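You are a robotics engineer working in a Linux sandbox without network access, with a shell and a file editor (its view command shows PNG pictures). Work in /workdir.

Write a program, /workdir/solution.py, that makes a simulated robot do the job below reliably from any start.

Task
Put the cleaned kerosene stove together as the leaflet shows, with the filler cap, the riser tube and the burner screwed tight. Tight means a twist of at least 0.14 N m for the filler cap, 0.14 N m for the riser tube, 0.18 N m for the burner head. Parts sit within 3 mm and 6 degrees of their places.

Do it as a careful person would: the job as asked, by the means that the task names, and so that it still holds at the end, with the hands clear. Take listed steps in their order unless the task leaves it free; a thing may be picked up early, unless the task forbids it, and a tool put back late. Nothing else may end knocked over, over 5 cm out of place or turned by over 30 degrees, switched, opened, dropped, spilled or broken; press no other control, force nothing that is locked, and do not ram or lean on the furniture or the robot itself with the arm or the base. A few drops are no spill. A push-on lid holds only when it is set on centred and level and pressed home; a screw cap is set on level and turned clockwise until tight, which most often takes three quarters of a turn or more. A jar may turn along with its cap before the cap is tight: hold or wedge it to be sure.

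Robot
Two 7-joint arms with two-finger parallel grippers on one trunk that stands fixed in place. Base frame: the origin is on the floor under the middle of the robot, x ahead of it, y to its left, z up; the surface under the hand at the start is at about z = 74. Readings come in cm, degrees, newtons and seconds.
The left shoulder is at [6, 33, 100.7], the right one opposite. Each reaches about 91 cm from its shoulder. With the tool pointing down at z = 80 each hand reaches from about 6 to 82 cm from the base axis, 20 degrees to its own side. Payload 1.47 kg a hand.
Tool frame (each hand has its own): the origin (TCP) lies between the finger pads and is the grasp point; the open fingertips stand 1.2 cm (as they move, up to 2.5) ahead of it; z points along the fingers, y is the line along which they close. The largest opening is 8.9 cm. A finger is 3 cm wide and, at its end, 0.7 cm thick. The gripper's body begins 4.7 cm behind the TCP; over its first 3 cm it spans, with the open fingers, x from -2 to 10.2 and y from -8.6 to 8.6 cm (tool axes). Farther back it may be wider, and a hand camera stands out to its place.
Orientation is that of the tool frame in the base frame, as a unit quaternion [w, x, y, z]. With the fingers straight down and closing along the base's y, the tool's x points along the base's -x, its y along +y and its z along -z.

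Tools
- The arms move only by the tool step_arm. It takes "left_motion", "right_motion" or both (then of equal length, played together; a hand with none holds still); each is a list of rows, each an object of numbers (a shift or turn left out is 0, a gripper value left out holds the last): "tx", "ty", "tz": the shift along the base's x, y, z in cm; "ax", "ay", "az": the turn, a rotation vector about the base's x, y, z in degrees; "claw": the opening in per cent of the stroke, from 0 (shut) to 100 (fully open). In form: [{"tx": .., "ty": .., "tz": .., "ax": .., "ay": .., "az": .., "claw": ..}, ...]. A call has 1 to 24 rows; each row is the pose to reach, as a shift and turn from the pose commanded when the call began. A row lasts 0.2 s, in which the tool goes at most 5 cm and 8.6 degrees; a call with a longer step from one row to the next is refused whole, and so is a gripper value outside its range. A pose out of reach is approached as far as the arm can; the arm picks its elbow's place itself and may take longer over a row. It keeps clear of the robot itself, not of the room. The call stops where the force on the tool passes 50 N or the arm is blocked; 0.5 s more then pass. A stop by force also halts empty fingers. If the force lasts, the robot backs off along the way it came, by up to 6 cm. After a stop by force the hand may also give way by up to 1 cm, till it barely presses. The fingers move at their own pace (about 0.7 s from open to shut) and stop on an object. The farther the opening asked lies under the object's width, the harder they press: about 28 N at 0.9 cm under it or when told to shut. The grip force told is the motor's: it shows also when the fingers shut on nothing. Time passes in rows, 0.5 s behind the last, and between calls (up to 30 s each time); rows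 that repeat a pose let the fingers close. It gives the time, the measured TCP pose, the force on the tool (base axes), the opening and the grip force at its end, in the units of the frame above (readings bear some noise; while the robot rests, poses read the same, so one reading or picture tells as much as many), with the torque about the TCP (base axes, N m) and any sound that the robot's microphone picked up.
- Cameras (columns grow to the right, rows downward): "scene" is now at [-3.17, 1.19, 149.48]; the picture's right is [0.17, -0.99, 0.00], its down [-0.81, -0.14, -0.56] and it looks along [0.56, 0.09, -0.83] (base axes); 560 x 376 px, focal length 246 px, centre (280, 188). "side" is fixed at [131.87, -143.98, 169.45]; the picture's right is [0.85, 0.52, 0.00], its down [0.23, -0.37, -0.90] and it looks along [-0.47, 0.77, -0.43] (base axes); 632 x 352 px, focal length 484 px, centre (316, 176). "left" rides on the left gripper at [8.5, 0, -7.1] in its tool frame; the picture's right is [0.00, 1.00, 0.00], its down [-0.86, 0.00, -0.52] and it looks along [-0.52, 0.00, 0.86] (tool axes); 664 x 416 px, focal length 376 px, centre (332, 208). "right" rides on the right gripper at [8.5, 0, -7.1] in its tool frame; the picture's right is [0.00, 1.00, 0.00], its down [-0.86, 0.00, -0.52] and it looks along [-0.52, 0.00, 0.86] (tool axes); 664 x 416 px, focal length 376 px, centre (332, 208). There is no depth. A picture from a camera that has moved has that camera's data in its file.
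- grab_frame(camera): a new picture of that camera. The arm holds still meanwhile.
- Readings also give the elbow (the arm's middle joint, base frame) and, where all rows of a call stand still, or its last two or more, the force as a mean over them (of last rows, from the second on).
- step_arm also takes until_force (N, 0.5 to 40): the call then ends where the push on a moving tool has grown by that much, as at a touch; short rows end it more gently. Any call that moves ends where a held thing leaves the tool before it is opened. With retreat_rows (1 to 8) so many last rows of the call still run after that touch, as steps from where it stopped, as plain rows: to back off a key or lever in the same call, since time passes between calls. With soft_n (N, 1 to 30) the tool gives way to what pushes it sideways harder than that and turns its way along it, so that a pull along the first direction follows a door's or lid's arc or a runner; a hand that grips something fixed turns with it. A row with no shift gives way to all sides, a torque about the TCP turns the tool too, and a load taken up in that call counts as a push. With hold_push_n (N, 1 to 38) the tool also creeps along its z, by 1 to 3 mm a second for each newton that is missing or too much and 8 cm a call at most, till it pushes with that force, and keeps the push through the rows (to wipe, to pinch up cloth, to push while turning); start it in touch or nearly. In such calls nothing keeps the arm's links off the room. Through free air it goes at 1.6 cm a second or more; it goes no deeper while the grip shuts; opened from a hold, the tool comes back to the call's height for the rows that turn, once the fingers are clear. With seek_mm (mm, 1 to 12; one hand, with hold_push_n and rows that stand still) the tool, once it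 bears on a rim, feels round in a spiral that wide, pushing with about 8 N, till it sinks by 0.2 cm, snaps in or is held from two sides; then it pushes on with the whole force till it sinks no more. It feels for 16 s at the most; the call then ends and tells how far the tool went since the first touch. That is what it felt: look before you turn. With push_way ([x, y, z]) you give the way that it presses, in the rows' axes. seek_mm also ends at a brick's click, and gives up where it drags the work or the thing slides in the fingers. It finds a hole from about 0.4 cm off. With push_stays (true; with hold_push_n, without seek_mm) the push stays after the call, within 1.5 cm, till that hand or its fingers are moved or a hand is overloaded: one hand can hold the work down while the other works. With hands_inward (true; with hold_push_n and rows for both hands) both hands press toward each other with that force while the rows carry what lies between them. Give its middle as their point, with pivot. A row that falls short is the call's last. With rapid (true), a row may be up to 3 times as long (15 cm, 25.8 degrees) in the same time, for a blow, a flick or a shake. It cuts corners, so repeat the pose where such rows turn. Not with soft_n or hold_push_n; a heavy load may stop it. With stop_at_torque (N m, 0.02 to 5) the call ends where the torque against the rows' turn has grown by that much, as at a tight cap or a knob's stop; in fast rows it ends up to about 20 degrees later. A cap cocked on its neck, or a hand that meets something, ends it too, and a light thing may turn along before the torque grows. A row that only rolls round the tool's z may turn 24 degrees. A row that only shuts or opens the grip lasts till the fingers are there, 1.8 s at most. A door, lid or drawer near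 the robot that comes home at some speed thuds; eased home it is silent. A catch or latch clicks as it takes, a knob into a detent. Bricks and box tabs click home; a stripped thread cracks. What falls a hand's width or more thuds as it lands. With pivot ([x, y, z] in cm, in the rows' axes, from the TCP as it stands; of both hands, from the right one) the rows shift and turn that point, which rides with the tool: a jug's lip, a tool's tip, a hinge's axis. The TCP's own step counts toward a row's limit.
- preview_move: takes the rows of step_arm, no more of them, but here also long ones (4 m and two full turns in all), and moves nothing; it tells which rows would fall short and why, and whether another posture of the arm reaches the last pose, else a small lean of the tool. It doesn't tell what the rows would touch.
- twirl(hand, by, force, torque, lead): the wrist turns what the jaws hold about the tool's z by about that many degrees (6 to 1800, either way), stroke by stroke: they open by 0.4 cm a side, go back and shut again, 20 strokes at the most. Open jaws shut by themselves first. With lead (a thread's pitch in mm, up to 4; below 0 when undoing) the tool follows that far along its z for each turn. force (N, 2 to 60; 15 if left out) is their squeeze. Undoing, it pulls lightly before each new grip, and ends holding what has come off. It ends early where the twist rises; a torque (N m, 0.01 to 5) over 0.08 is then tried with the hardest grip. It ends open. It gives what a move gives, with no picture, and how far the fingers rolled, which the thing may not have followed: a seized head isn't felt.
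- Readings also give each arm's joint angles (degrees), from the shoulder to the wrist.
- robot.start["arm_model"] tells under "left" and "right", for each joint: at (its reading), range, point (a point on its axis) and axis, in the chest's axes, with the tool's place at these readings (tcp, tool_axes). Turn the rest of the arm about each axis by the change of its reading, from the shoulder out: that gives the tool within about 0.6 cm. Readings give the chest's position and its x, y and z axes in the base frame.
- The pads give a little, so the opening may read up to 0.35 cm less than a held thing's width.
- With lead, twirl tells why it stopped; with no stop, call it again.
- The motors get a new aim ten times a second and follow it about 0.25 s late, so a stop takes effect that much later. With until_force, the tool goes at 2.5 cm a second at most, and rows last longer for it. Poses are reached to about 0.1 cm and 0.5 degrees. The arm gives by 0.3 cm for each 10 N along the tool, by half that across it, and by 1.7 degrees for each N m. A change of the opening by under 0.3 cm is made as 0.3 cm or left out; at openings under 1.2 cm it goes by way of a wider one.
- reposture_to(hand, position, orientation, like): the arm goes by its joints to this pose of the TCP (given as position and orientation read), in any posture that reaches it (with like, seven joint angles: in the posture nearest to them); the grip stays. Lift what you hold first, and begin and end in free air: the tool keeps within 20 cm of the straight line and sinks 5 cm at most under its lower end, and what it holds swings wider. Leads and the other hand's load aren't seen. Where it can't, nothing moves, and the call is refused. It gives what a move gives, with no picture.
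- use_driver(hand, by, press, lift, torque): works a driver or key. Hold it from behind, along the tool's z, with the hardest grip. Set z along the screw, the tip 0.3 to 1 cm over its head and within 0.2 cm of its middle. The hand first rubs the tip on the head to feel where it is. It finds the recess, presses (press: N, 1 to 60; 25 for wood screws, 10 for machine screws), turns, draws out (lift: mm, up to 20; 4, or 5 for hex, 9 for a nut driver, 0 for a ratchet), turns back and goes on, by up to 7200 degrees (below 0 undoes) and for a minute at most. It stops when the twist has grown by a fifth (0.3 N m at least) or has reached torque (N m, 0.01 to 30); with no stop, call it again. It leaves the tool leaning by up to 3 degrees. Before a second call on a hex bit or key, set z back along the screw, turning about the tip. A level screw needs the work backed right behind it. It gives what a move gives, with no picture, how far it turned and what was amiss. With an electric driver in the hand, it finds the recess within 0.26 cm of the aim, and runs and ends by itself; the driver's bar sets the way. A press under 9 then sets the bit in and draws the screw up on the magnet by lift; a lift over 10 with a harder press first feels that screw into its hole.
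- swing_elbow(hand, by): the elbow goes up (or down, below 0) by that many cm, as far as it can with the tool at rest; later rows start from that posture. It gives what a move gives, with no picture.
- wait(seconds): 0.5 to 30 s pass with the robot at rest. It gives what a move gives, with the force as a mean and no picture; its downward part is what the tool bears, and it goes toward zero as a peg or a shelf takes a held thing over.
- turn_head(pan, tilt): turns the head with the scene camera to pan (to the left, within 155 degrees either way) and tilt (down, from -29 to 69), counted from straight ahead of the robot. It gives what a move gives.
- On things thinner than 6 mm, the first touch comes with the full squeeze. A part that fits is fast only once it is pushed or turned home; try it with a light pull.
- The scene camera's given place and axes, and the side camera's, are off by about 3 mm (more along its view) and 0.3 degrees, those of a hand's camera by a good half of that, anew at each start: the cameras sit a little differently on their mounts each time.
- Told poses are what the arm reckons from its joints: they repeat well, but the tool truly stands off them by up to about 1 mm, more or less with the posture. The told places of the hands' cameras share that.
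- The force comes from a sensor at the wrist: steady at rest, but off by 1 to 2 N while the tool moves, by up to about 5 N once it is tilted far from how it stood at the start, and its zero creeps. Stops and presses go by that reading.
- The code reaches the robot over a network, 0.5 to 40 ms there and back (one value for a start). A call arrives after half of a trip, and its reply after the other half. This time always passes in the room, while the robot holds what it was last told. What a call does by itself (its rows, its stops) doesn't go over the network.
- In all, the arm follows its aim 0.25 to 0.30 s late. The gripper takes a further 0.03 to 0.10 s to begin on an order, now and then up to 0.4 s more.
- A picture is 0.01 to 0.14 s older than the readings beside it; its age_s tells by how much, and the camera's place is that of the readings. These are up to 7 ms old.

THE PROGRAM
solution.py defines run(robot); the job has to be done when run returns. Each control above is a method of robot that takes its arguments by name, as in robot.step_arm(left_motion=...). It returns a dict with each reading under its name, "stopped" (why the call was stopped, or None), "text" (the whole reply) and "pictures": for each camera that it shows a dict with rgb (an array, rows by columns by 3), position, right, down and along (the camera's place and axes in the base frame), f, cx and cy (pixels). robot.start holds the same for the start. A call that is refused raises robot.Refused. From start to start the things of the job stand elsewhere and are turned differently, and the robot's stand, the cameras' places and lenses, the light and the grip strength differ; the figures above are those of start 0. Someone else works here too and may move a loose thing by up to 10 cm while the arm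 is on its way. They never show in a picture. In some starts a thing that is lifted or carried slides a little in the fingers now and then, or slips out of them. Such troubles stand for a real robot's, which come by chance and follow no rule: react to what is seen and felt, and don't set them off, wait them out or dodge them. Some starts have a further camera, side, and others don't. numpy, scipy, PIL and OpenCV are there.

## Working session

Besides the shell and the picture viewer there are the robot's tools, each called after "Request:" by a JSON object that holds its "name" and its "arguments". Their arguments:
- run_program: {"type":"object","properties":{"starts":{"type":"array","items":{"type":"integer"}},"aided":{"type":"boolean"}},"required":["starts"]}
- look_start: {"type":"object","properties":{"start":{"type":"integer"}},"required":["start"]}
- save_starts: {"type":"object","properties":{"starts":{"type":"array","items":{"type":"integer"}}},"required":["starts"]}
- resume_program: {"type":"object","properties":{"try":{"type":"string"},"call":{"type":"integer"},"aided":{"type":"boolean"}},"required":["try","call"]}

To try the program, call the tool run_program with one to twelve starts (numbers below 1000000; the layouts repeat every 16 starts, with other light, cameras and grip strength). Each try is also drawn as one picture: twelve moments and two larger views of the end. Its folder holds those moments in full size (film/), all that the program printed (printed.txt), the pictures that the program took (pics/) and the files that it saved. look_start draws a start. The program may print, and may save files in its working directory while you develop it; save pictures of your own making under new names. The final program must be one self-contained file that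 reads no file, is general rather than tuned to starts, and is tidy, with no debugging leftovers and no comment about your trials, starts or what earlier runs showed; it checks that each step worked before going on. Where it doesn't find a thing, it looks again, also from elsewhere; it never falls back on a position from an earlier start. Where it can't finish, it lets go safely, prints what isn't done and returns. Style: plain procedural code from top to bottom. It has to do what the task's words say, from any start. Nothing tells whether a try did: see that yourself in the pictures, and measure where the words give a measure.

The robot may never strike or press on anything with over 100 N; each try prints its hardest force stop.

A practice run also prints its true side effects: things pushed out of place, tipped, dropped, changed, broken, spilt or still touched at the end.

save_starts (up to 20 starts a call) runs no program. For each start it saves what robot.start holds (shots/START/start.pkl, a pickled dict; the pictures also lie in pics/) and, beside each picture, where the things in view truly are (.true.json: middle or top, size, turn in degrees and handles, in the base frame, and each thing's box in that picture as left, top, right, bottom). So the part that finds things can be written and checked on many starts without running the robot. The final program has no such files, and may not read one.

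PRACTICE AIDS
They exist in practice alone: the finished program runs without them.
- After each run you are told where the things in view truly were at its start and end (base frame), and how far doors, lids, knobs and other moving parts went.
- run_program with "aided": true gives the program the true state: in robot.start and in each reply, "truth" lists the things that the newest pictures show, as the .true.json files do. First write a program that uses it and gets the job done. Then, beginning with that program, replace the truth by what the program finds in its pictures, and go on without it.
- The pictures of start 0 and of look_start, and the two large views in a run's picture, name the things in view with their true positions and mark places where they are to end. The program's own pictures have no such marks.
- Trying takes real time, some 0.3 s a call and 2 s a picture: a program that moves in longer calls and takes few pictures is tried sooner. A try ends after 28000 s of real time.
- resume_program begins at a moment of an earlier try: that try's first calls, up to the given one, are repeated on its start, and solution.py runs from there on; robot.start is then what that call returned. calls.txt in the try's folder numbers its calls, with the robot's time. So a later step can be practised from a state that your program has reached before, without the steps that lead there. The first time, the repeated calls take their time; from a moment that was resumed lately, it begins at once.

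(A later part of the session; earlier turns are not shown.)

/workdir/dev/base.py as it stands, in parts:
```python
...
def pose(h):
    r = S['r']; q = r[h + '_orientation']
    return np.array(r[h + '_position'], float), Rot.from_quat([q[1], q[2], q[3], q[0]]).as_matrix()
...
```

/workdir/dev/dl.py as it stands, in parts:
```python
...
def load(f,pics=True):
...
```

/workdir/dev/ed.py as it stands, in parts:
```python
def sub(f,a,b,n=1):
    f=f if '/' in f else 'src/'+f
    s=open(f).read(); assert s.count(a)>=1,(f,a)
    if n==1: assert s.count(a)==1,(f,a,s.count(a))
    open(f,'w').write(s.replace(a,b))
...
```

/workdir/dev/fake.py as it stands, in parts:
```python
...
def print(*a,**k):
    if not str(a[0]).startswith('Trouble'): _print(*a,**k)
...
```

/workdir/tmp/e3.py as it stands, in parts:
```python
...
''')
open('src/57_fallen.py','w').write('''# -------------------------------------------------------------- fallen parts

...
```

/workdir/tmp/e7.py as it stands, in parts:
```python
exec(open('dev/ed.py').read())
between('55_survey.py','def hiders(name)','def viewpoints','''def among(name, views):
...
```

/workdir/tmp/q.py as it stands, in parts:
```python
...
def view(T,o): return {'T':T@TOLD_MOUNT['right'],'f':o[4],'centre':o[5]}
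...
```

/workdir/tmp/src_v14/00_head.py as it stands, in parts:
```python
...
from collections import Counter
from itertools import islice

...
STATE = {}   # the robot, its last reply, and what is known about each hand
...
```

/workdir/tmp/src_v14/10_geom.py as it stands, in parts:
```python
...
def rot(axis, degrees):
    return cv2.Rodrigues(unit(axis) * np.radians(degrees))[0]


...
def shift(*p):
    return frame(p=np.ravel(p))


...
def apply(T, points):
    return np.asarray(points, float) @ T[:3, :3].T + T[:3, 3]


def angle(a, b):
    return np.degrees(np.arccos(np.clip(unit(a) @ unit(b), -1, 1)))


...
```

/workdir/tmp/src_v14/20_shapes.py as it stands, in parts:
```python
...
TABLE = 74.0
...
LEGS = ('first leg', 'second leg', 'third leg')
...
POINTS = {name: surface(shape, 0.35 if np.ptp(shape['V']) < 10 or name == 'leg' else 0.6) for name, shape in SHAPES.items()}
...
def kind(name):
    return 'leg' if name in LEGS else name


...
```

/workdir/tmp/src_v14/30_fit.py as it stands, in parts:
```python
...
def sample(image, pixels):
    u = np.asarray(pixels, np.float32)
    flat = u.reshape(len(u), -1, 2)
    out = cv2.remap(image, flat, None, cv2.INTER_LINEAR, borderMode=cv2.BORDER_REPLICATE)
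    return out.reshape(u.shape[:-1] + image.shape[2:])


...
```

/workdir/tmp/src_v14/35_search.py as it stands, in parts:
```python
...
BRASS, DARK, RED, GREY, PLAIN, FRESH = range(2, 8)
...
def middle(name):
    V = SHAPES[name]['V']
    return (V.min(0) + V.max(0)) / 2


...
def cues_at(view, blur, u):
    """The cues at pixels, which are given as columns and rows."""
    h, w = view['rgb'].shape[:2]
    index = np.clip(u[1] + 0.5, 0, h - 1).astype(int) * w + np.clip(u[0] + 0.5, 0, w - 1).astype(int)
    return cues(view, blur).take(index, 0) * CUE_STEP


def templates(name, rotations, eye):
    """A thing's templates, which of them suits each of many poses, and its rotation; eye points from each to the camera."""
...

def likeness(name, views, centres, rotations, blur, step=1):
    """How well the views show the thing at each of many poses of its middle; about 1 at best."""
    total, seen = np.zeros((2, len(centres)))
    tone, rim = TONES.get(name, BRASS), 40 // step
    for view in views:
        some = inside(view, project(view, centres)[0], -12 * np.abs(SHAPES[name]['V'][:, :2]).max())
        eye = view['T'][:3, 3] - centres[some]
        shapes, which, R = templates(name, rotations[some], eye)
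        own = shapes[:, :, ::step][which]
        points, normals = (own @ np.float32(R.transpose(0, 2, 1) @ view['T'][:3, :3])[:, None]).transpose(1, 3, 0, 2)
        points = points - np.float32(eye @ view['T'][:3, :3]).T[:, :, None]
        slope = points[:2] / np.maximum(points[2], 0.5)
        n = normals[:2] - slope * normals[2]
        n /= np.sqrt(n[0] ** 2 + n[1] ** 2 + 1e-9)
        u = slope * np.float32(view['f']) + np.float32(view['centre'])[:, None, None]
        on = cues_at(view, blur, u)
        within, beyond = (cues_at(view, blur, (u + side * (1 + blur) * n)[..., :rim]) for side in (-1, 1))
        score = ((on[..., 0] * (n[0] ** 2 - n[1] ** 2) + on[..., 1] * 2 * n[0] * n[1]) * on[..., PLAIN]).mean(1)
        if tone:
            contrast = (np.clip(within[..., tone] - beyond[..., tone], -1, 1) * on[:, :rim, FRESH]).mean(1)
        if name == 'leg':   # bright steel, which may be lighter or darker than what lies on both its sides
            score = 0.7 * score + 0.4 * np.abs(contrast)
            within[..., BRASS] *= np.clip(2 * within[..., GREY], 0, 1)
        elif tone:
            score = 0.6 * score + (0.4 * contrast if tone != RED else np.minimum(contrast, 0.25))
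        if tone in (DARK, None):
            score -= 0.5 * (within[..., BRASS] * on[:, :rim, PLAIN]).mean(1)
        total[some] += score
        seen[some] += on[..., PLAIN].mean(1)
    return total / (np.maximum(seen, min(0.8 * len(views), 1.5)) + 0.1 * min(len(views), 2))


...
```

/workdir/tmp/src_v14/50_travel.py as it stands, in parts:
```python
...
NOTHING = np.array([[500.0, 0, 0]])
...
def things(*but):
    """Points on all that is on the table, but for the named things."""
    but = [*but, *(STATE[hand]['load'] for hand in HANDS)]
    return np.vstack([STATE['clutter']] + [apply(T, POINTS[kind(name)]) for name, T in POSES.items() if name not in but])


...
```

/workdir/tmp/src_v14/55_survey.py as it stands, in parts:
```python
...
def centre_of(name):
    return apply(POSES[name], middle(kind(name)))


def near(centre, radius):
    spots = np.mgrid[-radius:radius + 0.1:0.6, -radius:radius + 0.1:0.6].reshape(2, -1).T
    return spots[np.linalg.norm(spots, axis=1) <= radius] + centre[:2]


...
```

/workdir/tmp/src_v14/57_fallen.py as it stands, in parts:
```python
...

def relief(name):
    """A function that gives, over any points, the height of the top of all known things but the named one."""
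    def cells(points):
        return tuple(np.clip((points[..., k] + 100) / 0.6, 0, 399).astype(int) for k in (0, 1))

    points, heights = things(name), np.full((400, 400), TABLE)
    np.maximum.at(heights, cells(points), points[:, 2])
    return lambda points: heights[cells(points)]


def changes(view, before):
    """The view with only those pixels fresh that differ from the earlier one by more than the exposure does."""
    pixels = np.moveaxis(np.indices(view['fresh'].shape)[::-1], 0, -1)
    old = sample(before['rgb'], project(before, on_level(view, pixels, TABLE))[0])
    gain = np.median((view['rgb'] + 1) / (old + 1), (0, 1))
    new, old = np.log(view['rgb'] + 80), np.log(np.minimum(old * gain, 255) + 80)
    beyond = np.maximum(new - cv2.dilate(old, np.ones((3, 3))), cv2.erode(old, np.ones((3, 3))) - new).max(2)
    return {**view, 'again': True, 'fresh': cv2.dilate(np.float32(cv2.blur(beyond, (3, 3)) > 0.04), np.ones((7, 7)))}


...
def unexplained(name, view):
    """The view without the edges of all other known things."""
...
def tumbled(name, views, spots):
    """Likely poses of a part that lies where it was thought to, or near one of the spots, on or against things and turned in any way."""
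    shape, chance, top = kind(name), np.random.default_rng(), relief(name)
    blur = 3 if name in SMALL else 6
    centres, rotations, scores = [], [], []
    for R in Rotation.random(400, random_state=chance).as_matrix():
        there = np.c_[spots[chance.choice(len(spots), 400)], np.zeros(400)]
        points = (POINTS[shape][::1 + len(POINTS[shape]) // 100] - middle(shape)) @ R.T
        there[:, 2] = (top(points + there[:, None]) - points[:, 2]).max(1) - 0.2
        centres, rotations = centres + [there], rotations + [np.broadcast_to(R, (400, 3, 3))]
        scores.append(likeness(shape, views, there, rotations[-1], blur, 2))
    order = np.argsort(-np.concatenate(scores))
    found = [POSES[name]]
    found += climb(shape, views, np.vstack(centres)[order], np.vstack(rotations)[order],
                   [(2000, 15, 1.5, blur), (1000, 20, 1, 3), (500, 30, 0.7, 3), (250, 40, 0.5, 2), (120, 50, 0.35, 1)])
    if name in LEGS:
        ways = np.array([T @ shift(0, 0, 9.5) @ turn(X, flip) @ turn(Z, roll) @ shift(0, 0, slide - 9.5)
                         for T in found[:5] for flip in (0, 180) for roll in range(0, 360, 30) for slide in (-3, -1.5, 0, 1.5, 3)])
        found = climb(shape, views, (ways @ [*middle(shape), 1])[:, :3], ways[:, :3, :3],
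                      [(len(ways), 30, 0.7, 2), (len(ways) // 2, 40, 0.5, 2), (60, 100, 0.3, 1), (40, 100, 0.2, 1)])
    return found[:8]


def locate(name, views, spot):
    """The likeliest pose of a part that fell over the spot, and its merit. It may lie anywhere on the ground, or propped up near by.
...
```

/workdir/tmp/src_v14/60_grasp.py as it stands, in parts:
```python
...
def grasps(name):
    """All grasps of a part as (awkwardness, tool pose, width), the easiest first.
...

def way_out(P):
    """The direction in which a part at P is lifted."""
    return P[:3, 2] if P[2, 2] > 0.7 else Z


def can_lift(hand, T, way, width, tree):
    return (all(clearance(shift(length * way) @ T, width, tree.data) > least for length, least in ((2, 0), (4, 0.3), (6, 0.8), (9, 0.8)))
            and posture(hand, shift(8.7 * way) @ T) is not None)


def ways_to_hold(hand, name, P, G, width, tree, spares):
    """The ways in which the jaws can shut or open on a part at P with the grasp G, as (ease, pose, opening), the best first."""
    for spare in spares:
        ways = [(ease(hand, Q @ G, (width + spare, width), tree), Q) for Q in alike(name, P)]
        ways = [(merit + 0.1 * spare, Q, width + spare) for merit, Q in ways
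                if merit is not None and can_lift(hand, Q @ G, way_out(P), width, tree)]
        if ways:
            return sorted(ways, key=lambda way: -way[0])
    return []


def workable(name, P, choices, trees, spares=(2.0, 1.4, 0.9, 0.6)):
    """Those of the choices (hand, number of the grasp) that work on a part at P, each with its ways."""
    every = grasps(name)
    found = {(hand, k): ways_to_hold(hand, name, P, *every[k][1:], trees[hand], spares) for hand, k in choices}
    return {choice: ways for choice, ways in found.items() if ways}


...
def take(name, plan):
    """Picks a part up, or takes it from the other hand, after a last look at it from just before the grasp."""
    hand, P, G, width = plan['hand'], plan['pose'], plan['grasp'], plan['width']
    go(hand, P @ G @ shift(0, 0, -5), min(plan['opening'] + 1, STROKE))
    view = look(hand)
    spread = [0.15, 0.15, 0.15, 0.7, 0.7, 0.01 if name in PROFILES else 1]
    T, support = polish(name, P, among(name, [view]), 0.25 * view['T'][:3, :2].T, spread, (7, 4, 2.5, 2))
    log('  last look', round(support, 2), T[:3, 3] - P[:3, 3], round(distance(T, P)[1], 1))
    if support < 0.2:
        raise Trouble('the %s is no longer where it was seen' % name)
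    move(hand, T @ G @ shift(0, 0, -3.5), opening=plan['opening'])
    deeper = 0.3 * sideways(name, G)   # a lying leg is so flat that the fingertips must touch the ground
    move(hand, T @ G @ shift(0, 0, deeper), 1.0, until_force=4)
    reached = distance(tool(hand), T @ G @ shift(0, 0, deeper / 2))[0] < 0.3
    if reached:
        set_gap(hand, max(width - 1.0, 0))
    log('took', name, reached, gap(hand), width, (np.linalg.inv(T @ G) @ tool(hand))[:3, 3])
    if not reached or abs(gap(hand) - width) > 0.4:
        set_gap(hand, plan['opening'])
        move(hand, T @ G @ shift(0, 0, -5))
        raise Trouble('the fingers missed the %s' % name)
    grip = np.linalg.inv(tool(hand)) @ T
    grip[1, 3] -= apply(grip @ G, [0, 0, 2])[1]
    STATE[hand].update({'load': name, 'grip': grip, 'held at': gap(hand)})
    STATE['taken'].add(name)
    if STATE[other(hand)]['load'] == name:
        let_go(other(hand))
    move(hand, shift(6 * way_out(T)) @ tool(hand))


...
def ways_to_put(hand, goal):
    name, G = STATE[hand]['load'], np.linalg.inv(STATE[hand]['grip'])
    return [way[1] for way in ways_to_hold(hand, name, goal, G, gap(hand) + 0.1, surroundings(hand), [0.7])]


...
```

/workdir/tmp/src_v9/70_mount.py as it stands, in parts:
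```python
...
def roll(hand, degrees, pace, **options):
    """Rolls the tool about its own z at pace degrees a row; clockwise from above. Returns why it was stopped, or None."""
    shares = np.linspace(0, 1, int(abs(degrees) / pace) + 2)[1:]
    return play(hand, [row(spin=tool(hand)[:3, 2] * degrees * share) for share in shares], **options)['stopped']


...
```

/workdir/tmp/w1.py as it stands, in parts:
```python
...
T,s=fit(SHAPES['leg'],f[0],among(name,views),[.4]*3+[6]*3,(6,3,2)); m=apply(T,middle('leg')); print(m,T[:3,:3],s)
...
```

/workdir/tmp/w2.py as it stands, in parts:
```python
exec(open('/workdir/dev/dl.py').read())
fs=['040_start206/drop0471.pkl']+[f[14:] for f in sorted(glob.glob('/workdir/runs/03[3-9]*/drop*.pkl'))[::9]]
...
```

```bash
cd /workdir; sed -n 1,140p src/50_travel.py; sed -n 176,259p src/50_travel.py
```

```text
# -------------------------------------------------------------------- travel

NOTHING = np.array([[500.0, 0, 0]])
PARKED = {'left': pointing_down(-90, (24, 52, 112)), 'right': pointing_down(90, (24, -52, 112))}
SWEEPS = np.array([0.5, 0.5, 0.4, 0.4, 0.2, 0.2, 0.1])   # how far a degree of each joint counts
MARGINS = np.array([0.1, 0.1, 0.15, 0.15, 0.4, 0.4, 0.8, 0.8, 0.8, 1.2])


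def hand_points(T, opening):
    boxes = [np.mgrid[tuple(slice(a, b, 1j * (2 + (b - a) // 1.5)) for a, b in zip(*corners))] for corners in hand_boxes(opening)]
    return apply(T, np.vstack([grid.reshape(3, -1).T for grid in boxes]))


def arm_points(hand, q, opening):
    """Points on the hand and the arm for the joint angles q."""
    T, _, joints = forward(hand, q)
    line = np.vstack([np.linspace(joints[a], joints[b], n) for a, b, n in ((1, 3, 7), (3, 4, 10), (4, 6, 4))] +
                     [np.linspace(joints[1], joints[1] - 25 * Z, 6)])
    ball = [6 * unit(d) for d in np.mgrid[-1:2, -1:2, -1:2].reshape(3, -1).T]
    return np.r_[hand_points(T, opening), (line[:, None] + ball).reshape(-1, 3)]


def things(*but):
    """Points on all that is on the table, but for the named things."""
    but = [*but, *(STATE[hand]['load'] for hand in HANDS)]
    return np.vstack([STATE['clutter']] + [apply(T, POINTS[kind(name)]) for name, T in POSES.items() if name not in but])


def obstacles(hand):
    """Points on what the hand must keep clear of: the things, the other arm and its load."""
    beside, name = other(hand), STATE[other(hand)]['load']
    load = apply(tool(beside) @ STATE[beside]['grip'], POINTS[kind(name)]) if name else NOTHING
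    return np.r_[things(), arm_points(beside, reading(beside, 'joint angles'), gap(beside)), load]


def surroundings(hand, *but):
    """A search tree of what the hand must keep clear of once the other one is parked, but for the named things."""
    return cKDTree(np.r_[things(*but), arm_points(other(hand), posture(other(hand), PARKED[other(hand)]), STROKE)])


def clearance(T, opening, points):
    """How far the hand at T is from the points and the table, beyond a margin for each of its parts."""
    boxes = hand_boxes(opening)
    own = apply(np.linalg.inv(T), points)
    own = own[(np.abs(own - [0, 0, -12]) < [14, 13, 19]).all(1), None]
    apart = np.maximum(boxes[:, 0] - own, own - boxes[:, 1]).max(2).min(0, initial=4)
    above = T[2, 3] + np.minimum(boxes[:, 0] * T[2, :3], boxes[:, 1] * T[2, :3]).sum(1) - TABLE
    return (np.minimum(apart, above) - MARGINS).min()


def arm_clearance(hand, q, tree):
    """How far the forearm and the wrist are from the things, the table and the other shoulder's column."""
    T, _, joints = forward(hand, q)
    forearm = np.r_[np.linspace(joints[3], joints[4], 8), np.linspace(joints[4], joints[6], 3)]
    away = np.r_[forearm, apply(T, np.outer([0, -10, -20, -28], Z))] - SHOULDERS[other(hand)]
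    column = np.linalg.norm(away - np.clip(away[:, 2:], -25, 9) * Z, axis=1).min()
    return min(tree.query(forearm, distance_upper_bound=20)[0].min() - 7, forearm[:, 2].min() - TABLE - 7, column - 20)


def mishaps(hand, T):
    """How often the hand has failed to get to a pose like T."""
    return sum(distance(T, P)[0] < 6.5 and distance(T, P)[1] < 20 for P in STATE[hand]['missed'])


def slack(name):
    """How far a part may slide in the fingers."""
    return 4.0 if name in LEGS else 1.0


def room_at(hand, T, opening, tree, sliding=False):
    """The clearance of the hand and its load, if asked also after a slide."""
    room, name = clearance(T, opening, tree.data), STATE[hand]['load']
    if name:
        points = apply(T @ STATE[hand]['grip'], POINTS[kind(name)][::4])
        points = np.r_[points, points - slack(name) * Z] if sliding else points
        room = min(room, tree.query(points, distance_upper_bound=4)[0].min(), points[:, 2].min() - TABLE)
    return room


def ease(hand, T, openings, tree):
    """How well the hand can work at T, with room around and above it and the wrist far from its stops.

    None if it cannot.
    """
    if angle(T[:3, 2], -Z) > 82:
        return None
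    room = min(clearance(T, opening, tree.data) for opening in openings)
    q = posture(hand, T) if room > 0 else None
    arm_room = 0 if q is None else arm_clearance(hand, q, tree)
    if arm_room < 1:
        return None
    back = T @ shift(0, 0, -5)
    if posture(hand, back) is None or min(clearance(shift(0, 0, up) @ back, max(openings), tree.data) for up in (0, 5, 12)) < 0.9:
        return None
    rolled, stretched = (q[6] / 220) ** 4, (np.linalg.norm(T[:3, 3] - SHOULDERS[hand]) / 110) ** 4
    folded, straight_wrist = (max(q[3] - 155, 0) / 25) ** 2, max(30 - abs(q[5]), 0) / 60
    leaning, cramped = (angle(T[:3, 2], -Z) / 120) ** 2, max(3 - arm_room, 0) / 4
    return min(room, 0.3) - rolled - stretched - folded - straight_wrist - leaning - cramped - 0.5 * mishaps(hand, T)


def room_between(hand, a, b, tree):
    """The least clearance of the arm, the hand and its load on the way between two postures; it gives up under 0.8.

    A way that swings wide or low, or tips the load about, has none, because the robot would not take it.
    """
    steps = np.linspace(0, 1, int(np.abs(b - a) @ SWEEPS) + 2)
    A, B = forward(hand, a)[0], forward(hand, b)[0]
    line, least = np.linspace(A[:3, 3], B[:3, 3], 30), 9
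    for share in np.concatenate([steps[k::4] for k in (2, 0, 1, 3)]):
        q = a + share * (b - a)
        T = forward(hand, q)[0]
        if np.linalg.norm(line - T[:3, 3], axis=1).min() > 18 or T[2, 3] < line[:, 2].min() - 4:
            return 0
        if STATE[hand]['load'] and angle(A[2, :3], T[2, :3]) + angle(T[2, :3], B[2, :3]) > angle(A[2, :3], B[2, :3]) + 35:
            return 0
        least = min(least, room_at(hand, T, gap(hand), tree, True), arm_clearance(hand, q, tree))
        if least < 0.8:
            break
    return least


def exits(hand, T, opening, tree, q=None):
    """Poses straight above T, and from a tight spot also aslant, as far as there is room and reach.

    Each comes with its posture, which follows on from q if that is given.
    """
    found, room = [], room_at(hand, T, opening, tree)
    aslant = [-T[:3, 2]] + [unit(rot(Z, a) @ X + 0.5 * Z) for a in range(0, 360, 60)]
    for way, lengths in [(Z, (0, 3, 6, 10, 15, 21, 28, 36))] + [(way, (1.5, 3, 5, 8)) for way in aslant]:
        for length in lengths:
            P = shift(length * way) @ T
            there = posture(hand, P) if q is None else inverse(hand, P, q, 0, 0) if length else q
            if there is None or room_at(hand, P, opening, tree) < min(room, 0.5) - 0.2:
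                break
            found.append((P, there))
        if way is Z and room >= 0.8 and len(found) >= 3 and arm_clearance(hand, found[0][1], tree) > 1.5:
            break
    return found


    return None


def clear_ways(hand, T, opening, tree, lowest):
    """Yields ways to T that go up, across, perhaps by a detour, and down, as lists of (pose, posture).

    They begin and end at the two lowest heights or above, as far as the arm reaches.
    """
    start = tool(hand)
    ends = exits(hand, start, gap(hand), tree, reading(hand, 'joint angles')), exits(hand, T, opening, tree)
    rises, falls = ([end for end in some if end[0][2, 3] > z - 0.5] or some[-1:] for some, z in zip(ends, lowest))
    ways = [[a, *detour, b] for detour in detours(hand, start, T) for a in rises for b in falls]
    lengths = [np.linalg.norm(np.diff([start[:3, 3], *(P[:3, 3] for P, _ in way), T[:3, 3]], axis=0), axis=1).sum() + 6 * len(way)
               for way in ways]
    rooms, narrow = {}, []
    for k in np.argsort(lengths):
        while narrow and lengths[k] > lengths[narrow[0]] + 30:
            yield ways[narrow.pop(0)]
        room = 9
        for a, b in zip(ways[k], ways[k][1:]):
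            if room >= 0.8 and (id(a), id(b)) not in rooms:
                rooms[id(a), id(b)] = room_between(hand, a[1], b[1], tree)
            room = min(room, rooms.get((id(a), id(b)), 0))
        if room >= 2:
            yield ways[k]
        elif room >= 0.8:
            narrow.append(k)
    yield from (ways[k] for k in narrow)
    yield roundabout(hand, rises, falls, tree) if falls else None


def jump(hand, T, q, splits=3):
    """Takes the arm by its joints to T, in shorter stages if the robot refuses. Returns whether it got there."""
    told = np.linalg.inv(STATE[hand]['bias']) @ T
    try:
        call('reposture_to', hand=hand, position=told[:3, 3].tolist(), like=q.tolist(),
             orientation=np.roll(Rotation.from_matrix(told[:3, :3]).as_quat(), 1).tolist())
    except STATE['robot'].Refused:
        halfway = (reading(hand, 'joint angles') + q) / 2
        return splits > 0 and jump(hand, forward(hand, halfway)[0], halfway, splits - 1) and jump(hand, T, q, splits - 1)
    STATE[hand]['sent'] = told
    return distance(tool(hand), T)[0] < 1


def glide(hand, T, tree):
    """Takes the tool straight to T, if there is room and reach and it need not turn far. Returns whether it got there."""
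    start = tool(hand)
    room = min(room_at(hand, between(start, T, share), gap(hand), tree, True) for share in np.linspace(0, 1, 40))
    if room < 0.8 or distance(start, T)[1] > 50:
        return False
    way = [row(T[:3, 3] - start[:3, 3], rotvec(T[:3, :3] @ start[:3, :3].T))]
    return 'fall short' not in STATE['robot'].preview_move(**{hand + '_motion': way})['text'] and not move(hand, T)


def go(hand, T, opening=None):
    """Takes the tool to T over or round what is in the way, and sets the opening before it comes down."""
    tree, heights = cKDTree(obstacles(hand)), np.array([tool(hand)[2, 3], T[2, 3]])
    for higher, skipped in (((0, 0), 0), ((3, 3), 0), ((6, 6), 0), ((10, 10), 0), ((10, 15), 3), ((0, 0), 6), ((0, 0), 20)):
        way = next(islice(clear_ways(hand, T, opening or gap(hand), tree, heights + higher), skipped, None), None)
        if way is None:
            ways_out = exits(hand, tool(hand), gap(hand), tree, reading(hand, 'joint angles'))
            move(hand, max(ways_out, key=lambda out: min(room_at(hand, out[0], gap(hand), tree), arm_clearance(hand, out[1], tree)))[0])
            continue
        if distance(tool(hand), way[0][0])[0] > 0.3:
            move(hand, way[0][0])
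        if all(jump(hand, P, q) or glide(hand, P, tree) for P, q in way[1:]):
            if opening and abs(opening - gap(hand)) > 0.15:
                set_gap(hand, opening)
            if distance(tool(hand), T)[0] < 0.3 or not move(hand, T):
                return
            break
    STATE[hand]['missed'].append(T)
    raise Trouble('the %s hand did not get through' % hand)


def park(hand):
    if distance(tool(hand), PARKED[hand])[0] > 3:
        go(hand, PARKED[hand])


def engage(hand):
    """Makes room for the hand by putting the other one aside."""
    park(other(hand))
    STATE['engaged'] = hand
```

```bash
cd /workdir; export OMP_NUM_THREADS=1; cat > tmp/e15.py <<'P'
exec(open('dev/ed.py').read())
sub('src/60_grasp.py','''def way_out(P):
    """The direction in which a part at P is lifted."""
    return P[:3, 2] if P[2, 2] > 0.7 else Z
''','''def way_out(name, P):
    """The direction in which a part at P is lifted: along its axis if it stands, else as steeply as the things over it allow."""
    if P[2, 2] > 0.7:
        return P[:3, 2]
    points, tree = apply(P, POINTS[kind(name)][::4])[:, None], cKDTree(things(name))

    def blows(way):
        return (tree.query(points + np.arange(1, 8, 0.3)[:, None] * way, distance_upper_bound=0.3)[0] < 0.3).sum()

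    ways = [Z] + [rot(Z, a) @ rot(Y, slant) @ Z for slant in (25, 50, 70) for a in range(0, 360, 30) if blows(Z)]
    return min(ways, key=lambda way: blows(way) + angle(way, Z) / 5)
''')
sub('src/60_grasp.py','''def ways_to_hold(hand, name, P, G, width, tree, spares):
    """The ways in which the jaws can shut or open on a part at P with the grasp G, as (ease, pose, opening), the best first."""
''','''def ways_to_hold(hand, name, P, out, G, width, tree, spares):
    """The ways in which the jaws can shut or open with the grasp G on a part at P, which is lifted toward out.

    They come as (ease, pose, opening), the best first.
    """
''')
sub('src/60_grasp.py','can_lift(hand, Q @ G, way_out(P), width, tree)','can_lift(hand, Q @ G, out, width, tree)')
sub('src/60_grasp.py','''    every = grasps(name)
    found = {(hand, k): ways_to_hold(hand, name, P, *every''','''    every, out = grasps(name), way_out(name, P)
    found = {(hand, k): ways_to_hold(hand, name, P, out, *every''')
sub('src/60_grasp.py','shift(6 * way_out(T))','shift(6 * way_out(name, T))')
sub('src/60_grasp.py','ways_to_hold(hand, name, goal, G, gap','ways_to_hold(hand, name, goal, way_out(name, goal), G, gap')
sub('src/57_fallen.py','''def relief(name):
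    """A function that gives, over any points, the height of the top of all known things but the named one."""
''','''def relief(name, ceiling=np.inf):
    """A function that gives, over any points, the height of the top of all known things but the named one, up to the ceiling."""
''')
sub('src/57_fallen.py','''    np.maximum.at(heights, cells(points), points[:, 2])
''','''    np.maximum.at(heights, cells(points), points[:, 2] * (points[:, 2] < ceiling))
''')
sub('src/57_fallen.py','''    """The view with only those pixels fresh that differ from the earlier one by more than the exposure does."""
''','''    """The view with only those pixels fresh that differ from the earlier one by more than the exposure and a small shift do."""
''')
sub('src/57_fallen.py','''    beyond = np.maximum(new''','''    old = min((np.roll(old, step, (0, 1)) for step in np.mgrid[-4:5, -4:5].reshape(2, -1).T),
              key=lambda moved: np.minimum(np.abs(new[:250, :, 1] - moved[:250, :, 1]), 0.2).mean())
    beyond = np.maximum(new''')
sub('src/57_fallen.py','''    shape, chance, top = kind(name), np.random.default_rng(), relief(name)
''','''    shape, chance, tops = kind(name), np.random.default_rng(), (relief(name), relief(name, TABLE + 9))
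''')
sub('src/57_fallen.py','''    for R in Rotation.random(400, random_state=chance).as_matrix():
''','''    for R, top in zip(Rotation.random(600, random_state=chance).as_matrix(), cycle(tops)):
''')
P
python3 tmp/e15.py; cat src/00_head.py; sed -i 's/import islice/import cycle, islice/' src/00_head.py; python3 tmp/w1.py;  python3 dev/falltest.py 040_start206
```

```text
"""Puts the kerosene stove together in the order of its leaflet.

The hand cameras are calibrated on the fingers. Every part is found by fitting
its shape to the edges in their pictures: before it is taken, in the fingers,
and again where it has been put.
"""
from collections import Counter
from itertools import islice

import cv2
import numpy as np
from scipy import ndimage
from scipy.sparse.csgraph import dijkstra
from scipy.spatial import Delaunay, cKDTree
from scipy.spatial.transform import Rotation


STATE = {}   # the robot, its last reply, and what is known about each hand
POSES = {}   # where each thing was last seen
[40.77 21.48 79.24] [[ 0.97  0.24 -0.03]
 [-0.13  0.43 -0.89]
 [-0.21  0.87  0.45]] 0.4321551899997816
6 [0.28] [0.31, -0.06, 0.31, 0.45, 0.45, 0.35, 0.0, 0.0, -0.03, 0.0]
3 [0.3] [0.35, -0.06, 0.31, 0.5, 0.49, 0.32, 0.0, 0.0, 0.04, 0.0]
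2 [0.36] [0.39, -0.06, 0.33, 0.52, 0.53, 0.34, 0.0, 0.0, 0.07, 0.0]
1 [0.38] [0.4, -0.06, 0.35, 0.54, 0.58, 0.37, 0.0, 0.0, 0.04, 0.0]
gap to relief -8.553352670556194
8.558755874633789
[40.77 21.28 79.33] [-0.   -0.85  0.53] [0.37]
[40.48 21.25 78.84] [ 0.02 -0.84  0.55] [0.35]
[18.2  33.8  74.25] [0.   1.   0.01] [0.33]
[18.54 35.72 74.64] [0.05 1.   0.08] [0.33]
8.555885791778564
[40.96 27.03 82.26] [0.18 0.31 0.93] [0.33]
[41.03 23.06 82.21] [-0.19  0.35 -0.92] [0.32]
[41.12 27.21 82.19] [-0.19 -0.31 -0.93] [0.31]
[22.09 30.51 77.22] [0.02 1.   0.04] [0.31]
8.36295199394226
[18.49 35.66 74.62] [0.02 1.   0.04] [0.33]
[18.37 33.75 74.4 ] [-0.02  1.   -0.02] [0.32]
[18.4  37.06 74.43] [-0.01  1.   -0.  ] [0.32]
[18.5  32.93 74.37] [0.03 1.   0.04] [0.32]
1 cases
040_start206/drop0471.pkl second leg tilt 70 90 err 54.9 merit 0.38 BAD far 0.35 42s
```

View /workdir/tmp/a.png

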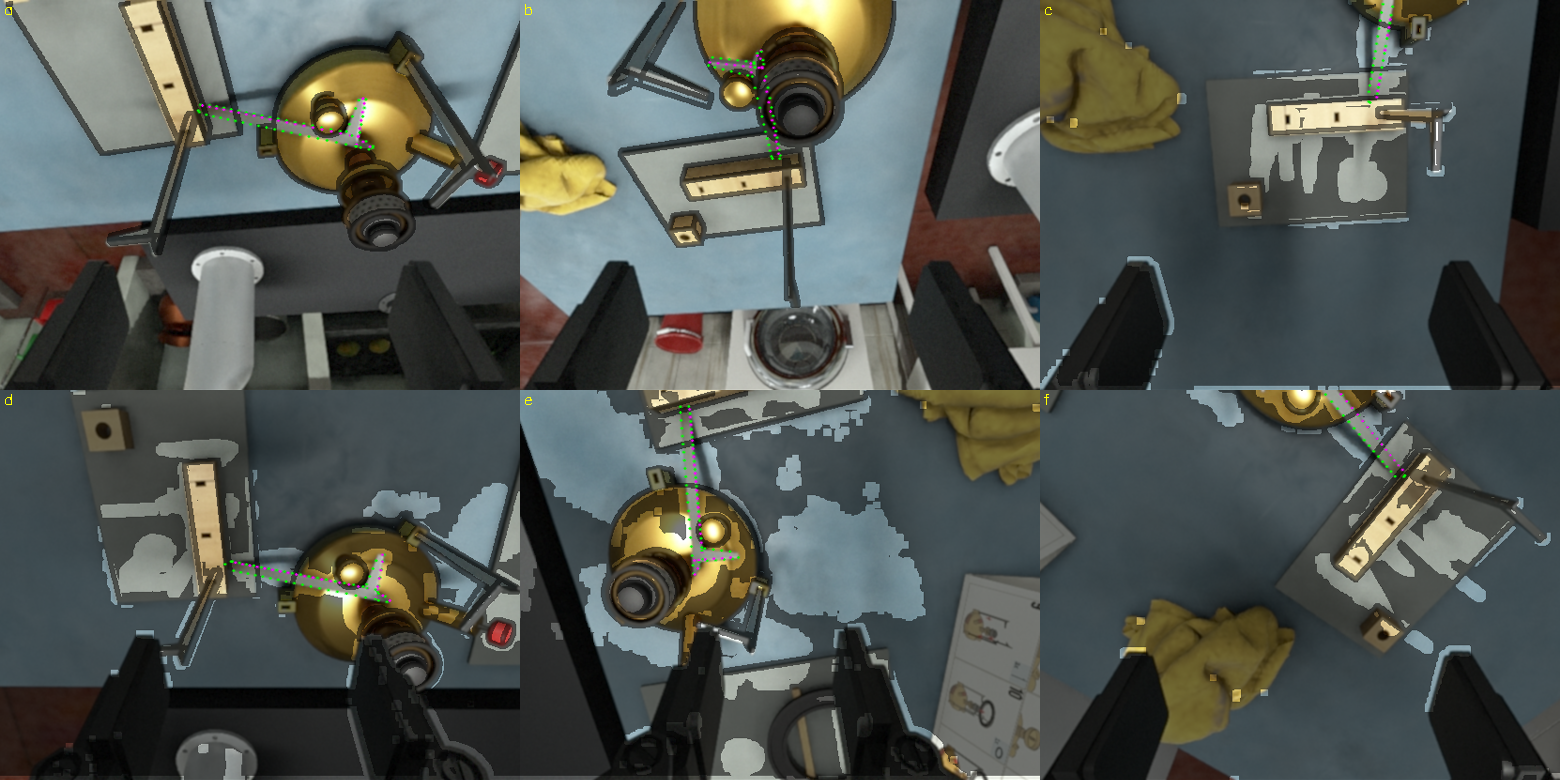

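```bash
cd /workdir; export OMP_NUM_THREADS=1; cat > tmp/e16.py <<'P'
exec(open('dev/ed.py').read())
sub('src/57_fallen.py','''    old = min((np.roll(old, step, (0, 1)) for step in np.mgrid[-4:5, -4:5].reshape(2, -1).T),
''','''    old = min((sample(old, pixels + step) for step in np.mgrid[-4:5, -4:5].reshape(2, -1).T),
''')
P
python3 tmp/e16.py
cat > tmp/w3.py <<'P'
exec(open('/workdir/dev/dl.py').read())
seen=set(); cases=[]
for f in sorted(glob.glob('/workdir/runs/*/drop*.pkl'),reverse=True):
    d=load(f,False)
    if d['name'] in LEGS and d['true'] and len(d['views'])==10 and 70<d['true']['centre'][2]<95 and not d['true']['tilt']<10:
        key=(f.split('/')[3],d['name'],tuple(np.round(np.array(d['true']['centre'])/8)))
        if key not in seen: seen.add(key); print(f[14:],d['name'],d['true']['centre'],d['true']['tilt'],np.linalg.norm((d.get('spot',centre_of(d['name']))-d['true']['centre'])[:2]).round())
P
python3 tmp/w3.py
cat > tmp/w4.py <<'P'
exec(open('/workdir/dev/dl.py').read())
def log(*a): print(*a)
d,V,B=load('040_start206/drop0471.pkl'); name=d['name']
t0=time.time(); W=[changes(v,b) for v,b in zip(V[2:10],B)]; print(time.time()-t0)
locate(name,V[:2]+W,d['spot'])
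P
python3 tmp/w4.py
```

```text
040_start206/drop0471.pkl second leg [40.6, 21.4, 79.1] 70 3.0
039_start9/drop0842.pkl first leg [48.9, 35.3, 76.8] 88 5.0
039_start8/drop1544.pkl first leg [40.5, 35.3, 77.6] 105 26.0
039_start2/drop0849.pkl first leg [40.2, 29.8, 76.7] 87 7.0
039_start196/drop0904.pkl second leg [59.1, 26.4, 76.1] 85 10.0
039_start14/drop1212.pkl second leg [49.5, 27.2, 75.1] 86 1.0
039_start14/drop1166.pkl second leg [49.4, 28.1, 75.0] 90 9.0
039_start1/drop0996.pkl third leg [44.2, 11.0, 74.2] 90 41.0
039_start1/drop0846.pkl second leg [55.3, 17.6, 74.7] 78 7.0
032_start139/drop0666.pkl second leg [40.0, 1.8, 74.4] 88 9.0
032_start133/drop0297.pkl first leg [46.3, 4.9, 78.4] 66 6.0
030_start61/drop0270.pkl third leg [49.0, -17.5, 76.8] 90 39.0
030_start61/drop0177.pkl second leg [49.0, -17.5, 76.8] 90 24.0
030_start61/drop0077.pkl first leg [33.1, 4.4, 74.2] 90 12.0
030_start56/drop0251.pkl third leg [42.7, 33.3, 78.0] 90 6.0
030_start56/drop0161.pkl second leg [55.8, 50.6, 75.0] 81 29.0
030_start56/drop0070.pkl first leg [41.4, 22.6, 74.6] 93 7.0
030_start53/drop0145.pkl second leg [62.9, 7.2, 74.2] 90 9.0
030_start53/drop0077.pkl first leg [55.8, 27.8, 75.0] 90 23.0
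030_start52/drop0248.pkl third leg [49.0, 27.4, 74.7] 78 9.0
030_start52/drop0132.pkl second leg [50.5, 3.9, 74.7] 87 9.0
030_start50/drop0325.pkl third leg [50.9, 20.3, 75.1] 96 9.0
030_start50/drop0195.pkl second leg [63.1, 16.2, 74.2] 90 9.0
030_start50/drop0075.pkl first leg [39.3, 24.1, 75.3] 94 20.0
030_start48/drop0245.pkl third leg [36.8, 0.5, 75.7] 99 16.0
030_start48/drop0147.pkl second leg [44.6, 25.7, 76.8] 73 8.0
030_start48/drop0073.pkl first leg [62.4, 20.2, 74.7] 78 8.0
027_start61/drop0706.pkl first leg [29.0, 17.0, 74.8] 86 6.0
027_start56/drop0660.pkl second leg [62.7, 20.4, 74.7] 78 9.0
027_start56/drop0542.pkl first leg [44.9, 35.4, 77.7] 107 7.0
027_start53/drop0597.pkl third leg [52.3, 25.1, 74.2] 90 9.0
027_start53/drop0520.pkl second leg [60.7, 7.1, 74.7] 78 8.0
027_start52/drop1318.pkl third leg [55.8, 31.5, 74.2] 90 18.0
027_start48/drop0795.pkl third leg [43.4, 1.1, 74.2] 90 9.0
027_start48/drop0664.pkl second leg [47.9, 24.0, 74.8] 86 7.0
027_start48/drop0599.pkl first leg [66.7, 18.1, 74.2] 90 12.0
1.7775969505310059
   guess True [ 17.99 -28.4   74.78] [-0.   -1.   -0.01] 0.31 0.4 0.4
   guess True [ 20.53 -26.27  75.55] [-0.02 -1.   -0.03] 0.2 0.32 0.32
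   guess True [ 20.4  -24.76  75.39] [-0.03 -1.   -0.04] 0.21 0.34 0.34
   guess True [ 21.47 -27.19  73.75] [ 0.08 -0.99  0.14] 0.21 0.36 0.36
   guess True [ 20.48 -29.21  75.89] [-0.04 -1.   -0.01] 0.14 0.33 0.33
   guess False [33.9  42.71 90.78] [ 0.06 -0.92  0.39] 0.07 -0.02 -0.01
   guess False [33.4  43.54 90.17] [ 0.07 -0.92  0.39] 0.06 -0.02 -0.01
   guess False [18.37 36.93 74.71] [-0.  1. -0.] 0.15 0.13 0.09
   guess False [18.44 34.06 74.49] [0.01 1.   0.03] 0.12 0.12 0.08
   guess False [18.35 39.4  74.55] [-0.01  1.   -0.  ] 0.15 0.1 0.07
   guess False [33.7  44.77 89.83] [ 0.08 -0.93  0.36] 0.06 -0.02 -0.01
   guess False [21.27 37.1  76.16] [-0.04  1.   -0.06] 0.13 0.09 0.06
   guess False [33.74 43.23 88.8 ] [-0.04  0.89 -0.46] 0.04 -0.0 -0.0
```

```bash
cd /workdir; export OMP_NUM_THREADS=1; cat > tmp/e17.py <<'P'
exec(open('dev/ed.py').read())
sub('src/35_search.py','''def likeness(name, views, centres, rotations, blur, step=1):
    """How well the views show the thing at each of many poses of its middle; about 1 at best."""
''','''def edges_across(there, n):
    """How well the cues there show edges with the normals n, as a mean for each pose."""
    return ((there[..., 0] * (n[0] ** 2 - n[1] ** 2) + there[..., 1] * 2 * n[0] * n[1]) * there[..., PLAIN]).mean(1)


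def likeness(name, views, centres, rotations, blur, step=1):
    """How well the views show the thing at each of many poses of its middle; about 1 at best.

    A leg is bright steel, which may be lighter or darker than what lies on both its sides. Its edges do not run on past its ends.
    """
''')
sub('src/35_search.py','''        shapes, which, R = templates(name, rotations[some], eye)
        own = shapes[:, :, ::step][which]
        points, normals = (own @ np.float32(R.transpose(0, 2, 1) @ view['T'][:3, :3])[:, None]).transpose(1, 3, 0, 2)
''','''        shapes, which, R = templates(name, rotations[some], eye)
        own, axes = shapes[:, :, ::step][which], np.float32(R.transpose(0, 2, 1) @ view['T'][:3, :3])
        points, normals = (own @ axes[:, None]).transpose(1, 3, 0, 2)
''')
sub('src/35_search.py','''        score = ((on[..., 0] * (n[0] ** 2 - n[1] ** 2) + on[..., 1] * 2 * n[0] * n[1]) * on[..., PLAIN]).mean(1)
''','''        score = edges_across(on, n)
''')
sub('src/35_search.py','''        if name == 'leg':   # bright steel, which may be lighter or darker than what lies on both its sides
            score = 0.7 * score + 0.4 * np.abs(contrast)
''','''        if name == 'leg':
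            past = points[..., :rim] + 10 * np.sign(own[:, 0, :rim, 2]) * axes[:, 2].T[:, :, None]
            past = cues_at(view, blur, past[:2] / np.maximum(past[2], 0.5) * view['f'] + view['centre'][:, None, None])
            score = 0.7 * score + 0.4 * np.abs(contrast) - np.maximum(edges_across(past, n[..., :rim]), 0)
''')
P
python3 tmp/e17.py; python3 tmp/w4.py &
python3 tmp/w1.py; wait
```

```text
[40.76 21.46 79.22] [[ 0.97  0.25 -0.02]
 [-0.13  0.43 -0.89]
 [-0.21  0.87  0.45]] 0.4300512372804063
6 [0.25] [0.2, -0.05, 0.29, 0.4, 0.45, 0.35, 0.0, 0.0, -0.03, 0.0]
3 [0.28] [0.27, -0.06, 0.28, 0.46, 0.49, 0.32, 0.0, 0.0, 0.04, 0.0]
2 [0.34] [0.33, -0.06, 0.3, 0.5, 0.53, 0.34, 0.0, 0.0, 0.06, 0.0]
1 [0.37] [0.36, -0.05, 0.34, 0.53, 0.57, 0.37, 0.0, 0.0, 0.04, 0.0]
gap to relief -8.54336321795003
10.389570951461792
[40.77 21.39 79.2 ] [-0.01 -0.85  0.52] [0.37]
[40.39 21.18 78.77] [ 0.01 -0.84  0.54] [0.33]
[40.84 21.57 80.47] [ 0.   -0.85  0.53] [0.31]
[37.56 21.65 80.61] [-0.01  0.84 -0.54] [0.29]
11.238448143005371
[43.43 34.14 76.37] [-1.   -0.06  0.  ] [0.3]
[44.99 33.91 79.89] [ 1.    0.07 -0.02] [0.3]
[45.96 33.9  79.79] [1.   0.05 0.01] [0.29]
[42.12 34.33 76.05] [-1.   -0.05  0.  ] [0.29]
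10.830461740493774
[35.4  48.01 97.08] [ 0.15  0.97 -0.18] [0.43]
[36.11 47.56 97.12] [ 0.19  0.97 -0.17] [0.42]
[34.77 48.02 93.57] [-0.17 -0.97  0.18] [0.42]
[36.11 48.05 97.01] [-0.16 -0.97  0.18] [0.42]
2.100476026535034
   guess True [ 18.08 -31.4   74.92] [ 0.   -1.    0.01] 0.29 0.15 0.15
   guess True [ 56.67 -46.66  73.91] [ 1.   -0.01 -0.02] 0.22 0.21 0.21
   guess True [ 17.97 -31.59  74.73] [ 0.01 -1.    0.02] 0.29 0.14 0.14
   guess True [ 18.74 -35.69  75.07] [0.17 0.95 0.26] 0.21 0.2 0.2
   guess True [ 17.93 -32.05  74.62] [-0.01  1.   -0.02] 0.23 0.15 0.15
   guess False [40.81 21.47 79.35] [-0.01 -0.88  0.48] 0.41 0.38 0.48
   guess False [40.74 21.43 79.16] [-0.02 -0.89  0.46] 0.42 0.38 0.47
   guess False [40.88 21.64 79.76] [-0.01 -0.88  0.48] 0.36 0.3 0.39
   guess False [40.46 21.33 78.68] [-0.02 -0.89  0.45] 0.35 0.29 0.33
   guess False [40.56 21.87 81.21] [-0.   -0.85  0.52] 0.27 0.24 0.33
   guess False [40.56 22.66 80.58] [ 0.17 -0.56  0.81] 0.14 0.26 0.37
   guess False [40.97 25.15 82.53] [ 0.12 -0.54  0.83] 0.15 0.29 0.44
   guess False [37.54 21.97 80.52] [ 0.02  0.88 -0.47] 0.31 0.28 0.36
```

```bash
cd /workdir; export OMP_NUM_THREADS=1; sed -n '/^def climb/,/^def locate/p' src/57_fallen.py
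cat > tmp/w5.py <<'P'
exec(open('/workdir/dev/dl.py').read())
CASES='040_start206/drop0471 039_start9/drop0842 039_start8/drop1544 039_start2/drop0849 039_start196/drop0904 032_start133/drop0297 030_start56/drop0251 030_start48/drop0245 030_start48/drop0147 027_start56/drop0542'.split()
mode=sys.argv[1]; N=int(sys.argv[2]); tot=0
if len(sys.argv)>3: exec(open(sys.argv[3]).read())
for f in CASES:
    d,V,B=load(f+'.pkl'); name=d['name']; c=np.array(d['true']['centre']); STATE.setdefault('clutter',NOTHING)
    spot=d.get('spot',centre_of(name))
    if np.linalg.norm((spot-c)[:2])>18: spot=c+(8,0,0)
    views=[unexplained(name,v) for v in V[:2]+[changes(v,b) for v,b in zip(V[2:],B)]]
    use=views if mode=='all' else views[2:]
    out=[]; t0=time.time()
    for k in range(N):
        F=tumbled(name,use,near(spot,20)); e=[np.linalg.norm(apply(P,middle('leg'))-c) for P in F]
        out.append('%.1f/%.1f'%(e[0],min(e))); tot+=min(e)<1.5
    print(mode,f,*out,'%ds'%((time.time()-t0)/N),flush=True)
print(mode,'hits',tot,'of',N*len(CASES))
P
python3 tmp/w5.py all 3 > tmp/o1.txt & python3 tmp/w5.py tell 3 > tmp/o2.txt; wait; cat tmp/o1.txt tmp/o2.txt
```

```text
def climb(name, views, centres, rotations, rounds):
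    """Lets many poses of a thing's middle climb, each on its own, to likelier ones, and drops the worst round by round.

    Returns the poses that are left and differ, the best first.
    """
    chance, size = np.random.default_rng(0), np.ptp(SHAPES[name]['V'], axis=0).max()
    for count, tries, width, blur in rounds:
        change = chance.normal(0, width, (count, tries, 6)) * np.repeat([0.5, 1.6 / size], 3)
        change[:, 0] = 0
        centres = (centres[:count, None] + change[..., :3]).reshape(-1, 3)
        rotations = np.repeat(rotations[:count], tries, 0) @ Rotation.from_rotvec(change[..., 3:].reshape(-1, 3)).as_matrix()
        if name == 'leg':
            centres[:, 2] = np.maximum(centres[:, 2], TABLE - 0.3 - ((SHAPES[name]['V'] - middle(name)) @ rotations[:, 2].T).min(0))
        score = likeness(name, views, centres, rotations, blur, 1 + (blur > 2)).reshape(count, tries)
        best = (np.argmax(score, 1) + tries * np.arange(count))[np.argsort(-score.max(1))]
        centres, rotations = centres[best], rotations[best]
    found, axes = [], [2] if name in PROFILES else [0, 2]
    for centre, R in zip(centres, rotations):
        T = frame(R, centre - R @ middle(name))
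        if all(distance(T, P)[0] > 1 or max(angle(R[:, k], P[:3, k]) for k in axes) > 20 for P in found):
            found.append(T)
    return found


def tumbled(name, views, spots):
    """Likely poses of a part that lies where it was thought to, or near one of the spots, on or against things and turned in any way."""
    shape, chance, tops = kind(name), np.random.default_rng(), (relief(name), relief(name, TABLE + 9))
    blur = 3 if name in SMALL else 6
    centres, rotations, scores = [], [], []
    for R, top in zip(Rotation.random(600, random_state=chance).as_matrix(), cycle(tops)):
        there = np.c_[spots[chance.choice(len(spots), 400)], np.zeros(400)]
        points = (POINTS[shape][::1 + len(POINTS[shape]) // 100] - middle(shape)) @ R.T
        there[:, 2] = (top(points + there[:, None]) - points[:, 2]).max(1) - 0.2
        centres, rotations = centres + [there], rotations + [np.broadcast_to(R, (400, 3, 3))]
        scores.append(likeness(shape, views, there, rotations[-1], blur, 2))
    order = np.argsort(-np.concatenate(scores))
    found = [POSES[name]]
    found += climb(shape, views, np.vstack(centres)[order], np.vstack(rotations)[order],
                   [(2000, 15, 1.5, blur), (1000, 20, 1, 3), (500, 30, 0.7, 3), (250, 40, 0.5, 2), (120, 50, 0.35, 1)])
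    if name in LEGS:
        ways = np.array([T @ shift(0, 0, 9.5) @ turn(X, flip) @ turn(Z, roll) @ shift(0, 0, slide - 9.5)
                         for T in found[:5] for flip in (0, 180) for roll in range(0, 360, 30) for slide in (-3, -1.5, 0, 1.5, 3)])
        found = climb(shape, views, (ways @ [*middle(shape), 1])[:, :3], ways[:, :3, :3],
                      [(len(ways), 30, 0.7, 2), (len(ways) // 2, 40, 0.5, 2), (60, 100, 0.3, 1), (40, 100, 0.2, 1)])
    return found[:8]


def locate(name, views, spot):
all 040_start206/drop0471 0.2/0.2 0.4/0.4 0.5/0.5 10s
all 039_start9/drop0842 0.8/0.5 0.8/0.8 0.5/0.5 9s
all 039_start8/drop1544 0.1/0.1 0.2/0.2 0.5/0.4 8s
all 039_start2/drop0849 0.7/0.7 0.6/0.3 0.5/0.4 12s
all 039_start196/drop0904 0.1/0.1 0.2/0.2 0.9/0.3 11s
all 032_start133/drop0297 0.3/0.3 0.4/0.2 0.3/0.3 13s
all 030_start56/drop0251 0.7/0.1 0.9/0.2 0.7/0.2 11s
all 030_start48/drop0245 3.0/2.4 2.9/2.9 2.9/2.7 11s
all 030_start48/drop0147 0.3/0.3 0.4/0.4 0.3/0.3 11s
all 027_start56/drop0542 0.6/0.3 0.5/0.4 0.7/0.1 10s
all hits 27 of 30
tell 040_start206/drop0471 3.6/2.9 3.4/3.4 3.4/3.4 7s
tell 039_start9/drop0842 0.2/0.2 0.3/0.3 0.5/0.3 6s
tell 039_start8/drop1544 8.8/7.7 8.7/4.5 5.0/4.6 6s
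tell 039_start2/drop0849 0.8/0.6 1.0/0.8 0.8/0.8 8s
tell 039_start196/drop0904 0.3/0.3 0.4/0.4 0.8/0.4 8s
tell 032_start133/drop0297 0.3/0.3 0.2/0.2 1.3/0.2 9s
tell 030_start56/drop0251 0.8/0.3 0.9/0.2 0.8/0.2 8s
tell 030_start48/drop0245 3.3/2.9 3.0/2.9 2.9/2.8 9s
tell 030_start48/drop0147 0.3/0.3 0.4/0.4 0.3/0.3 9s
tell 027_start56/drop0542 5.7/0.3 6.2/0.4 5.7/0.4 7s
tell hits 21 of 30
```

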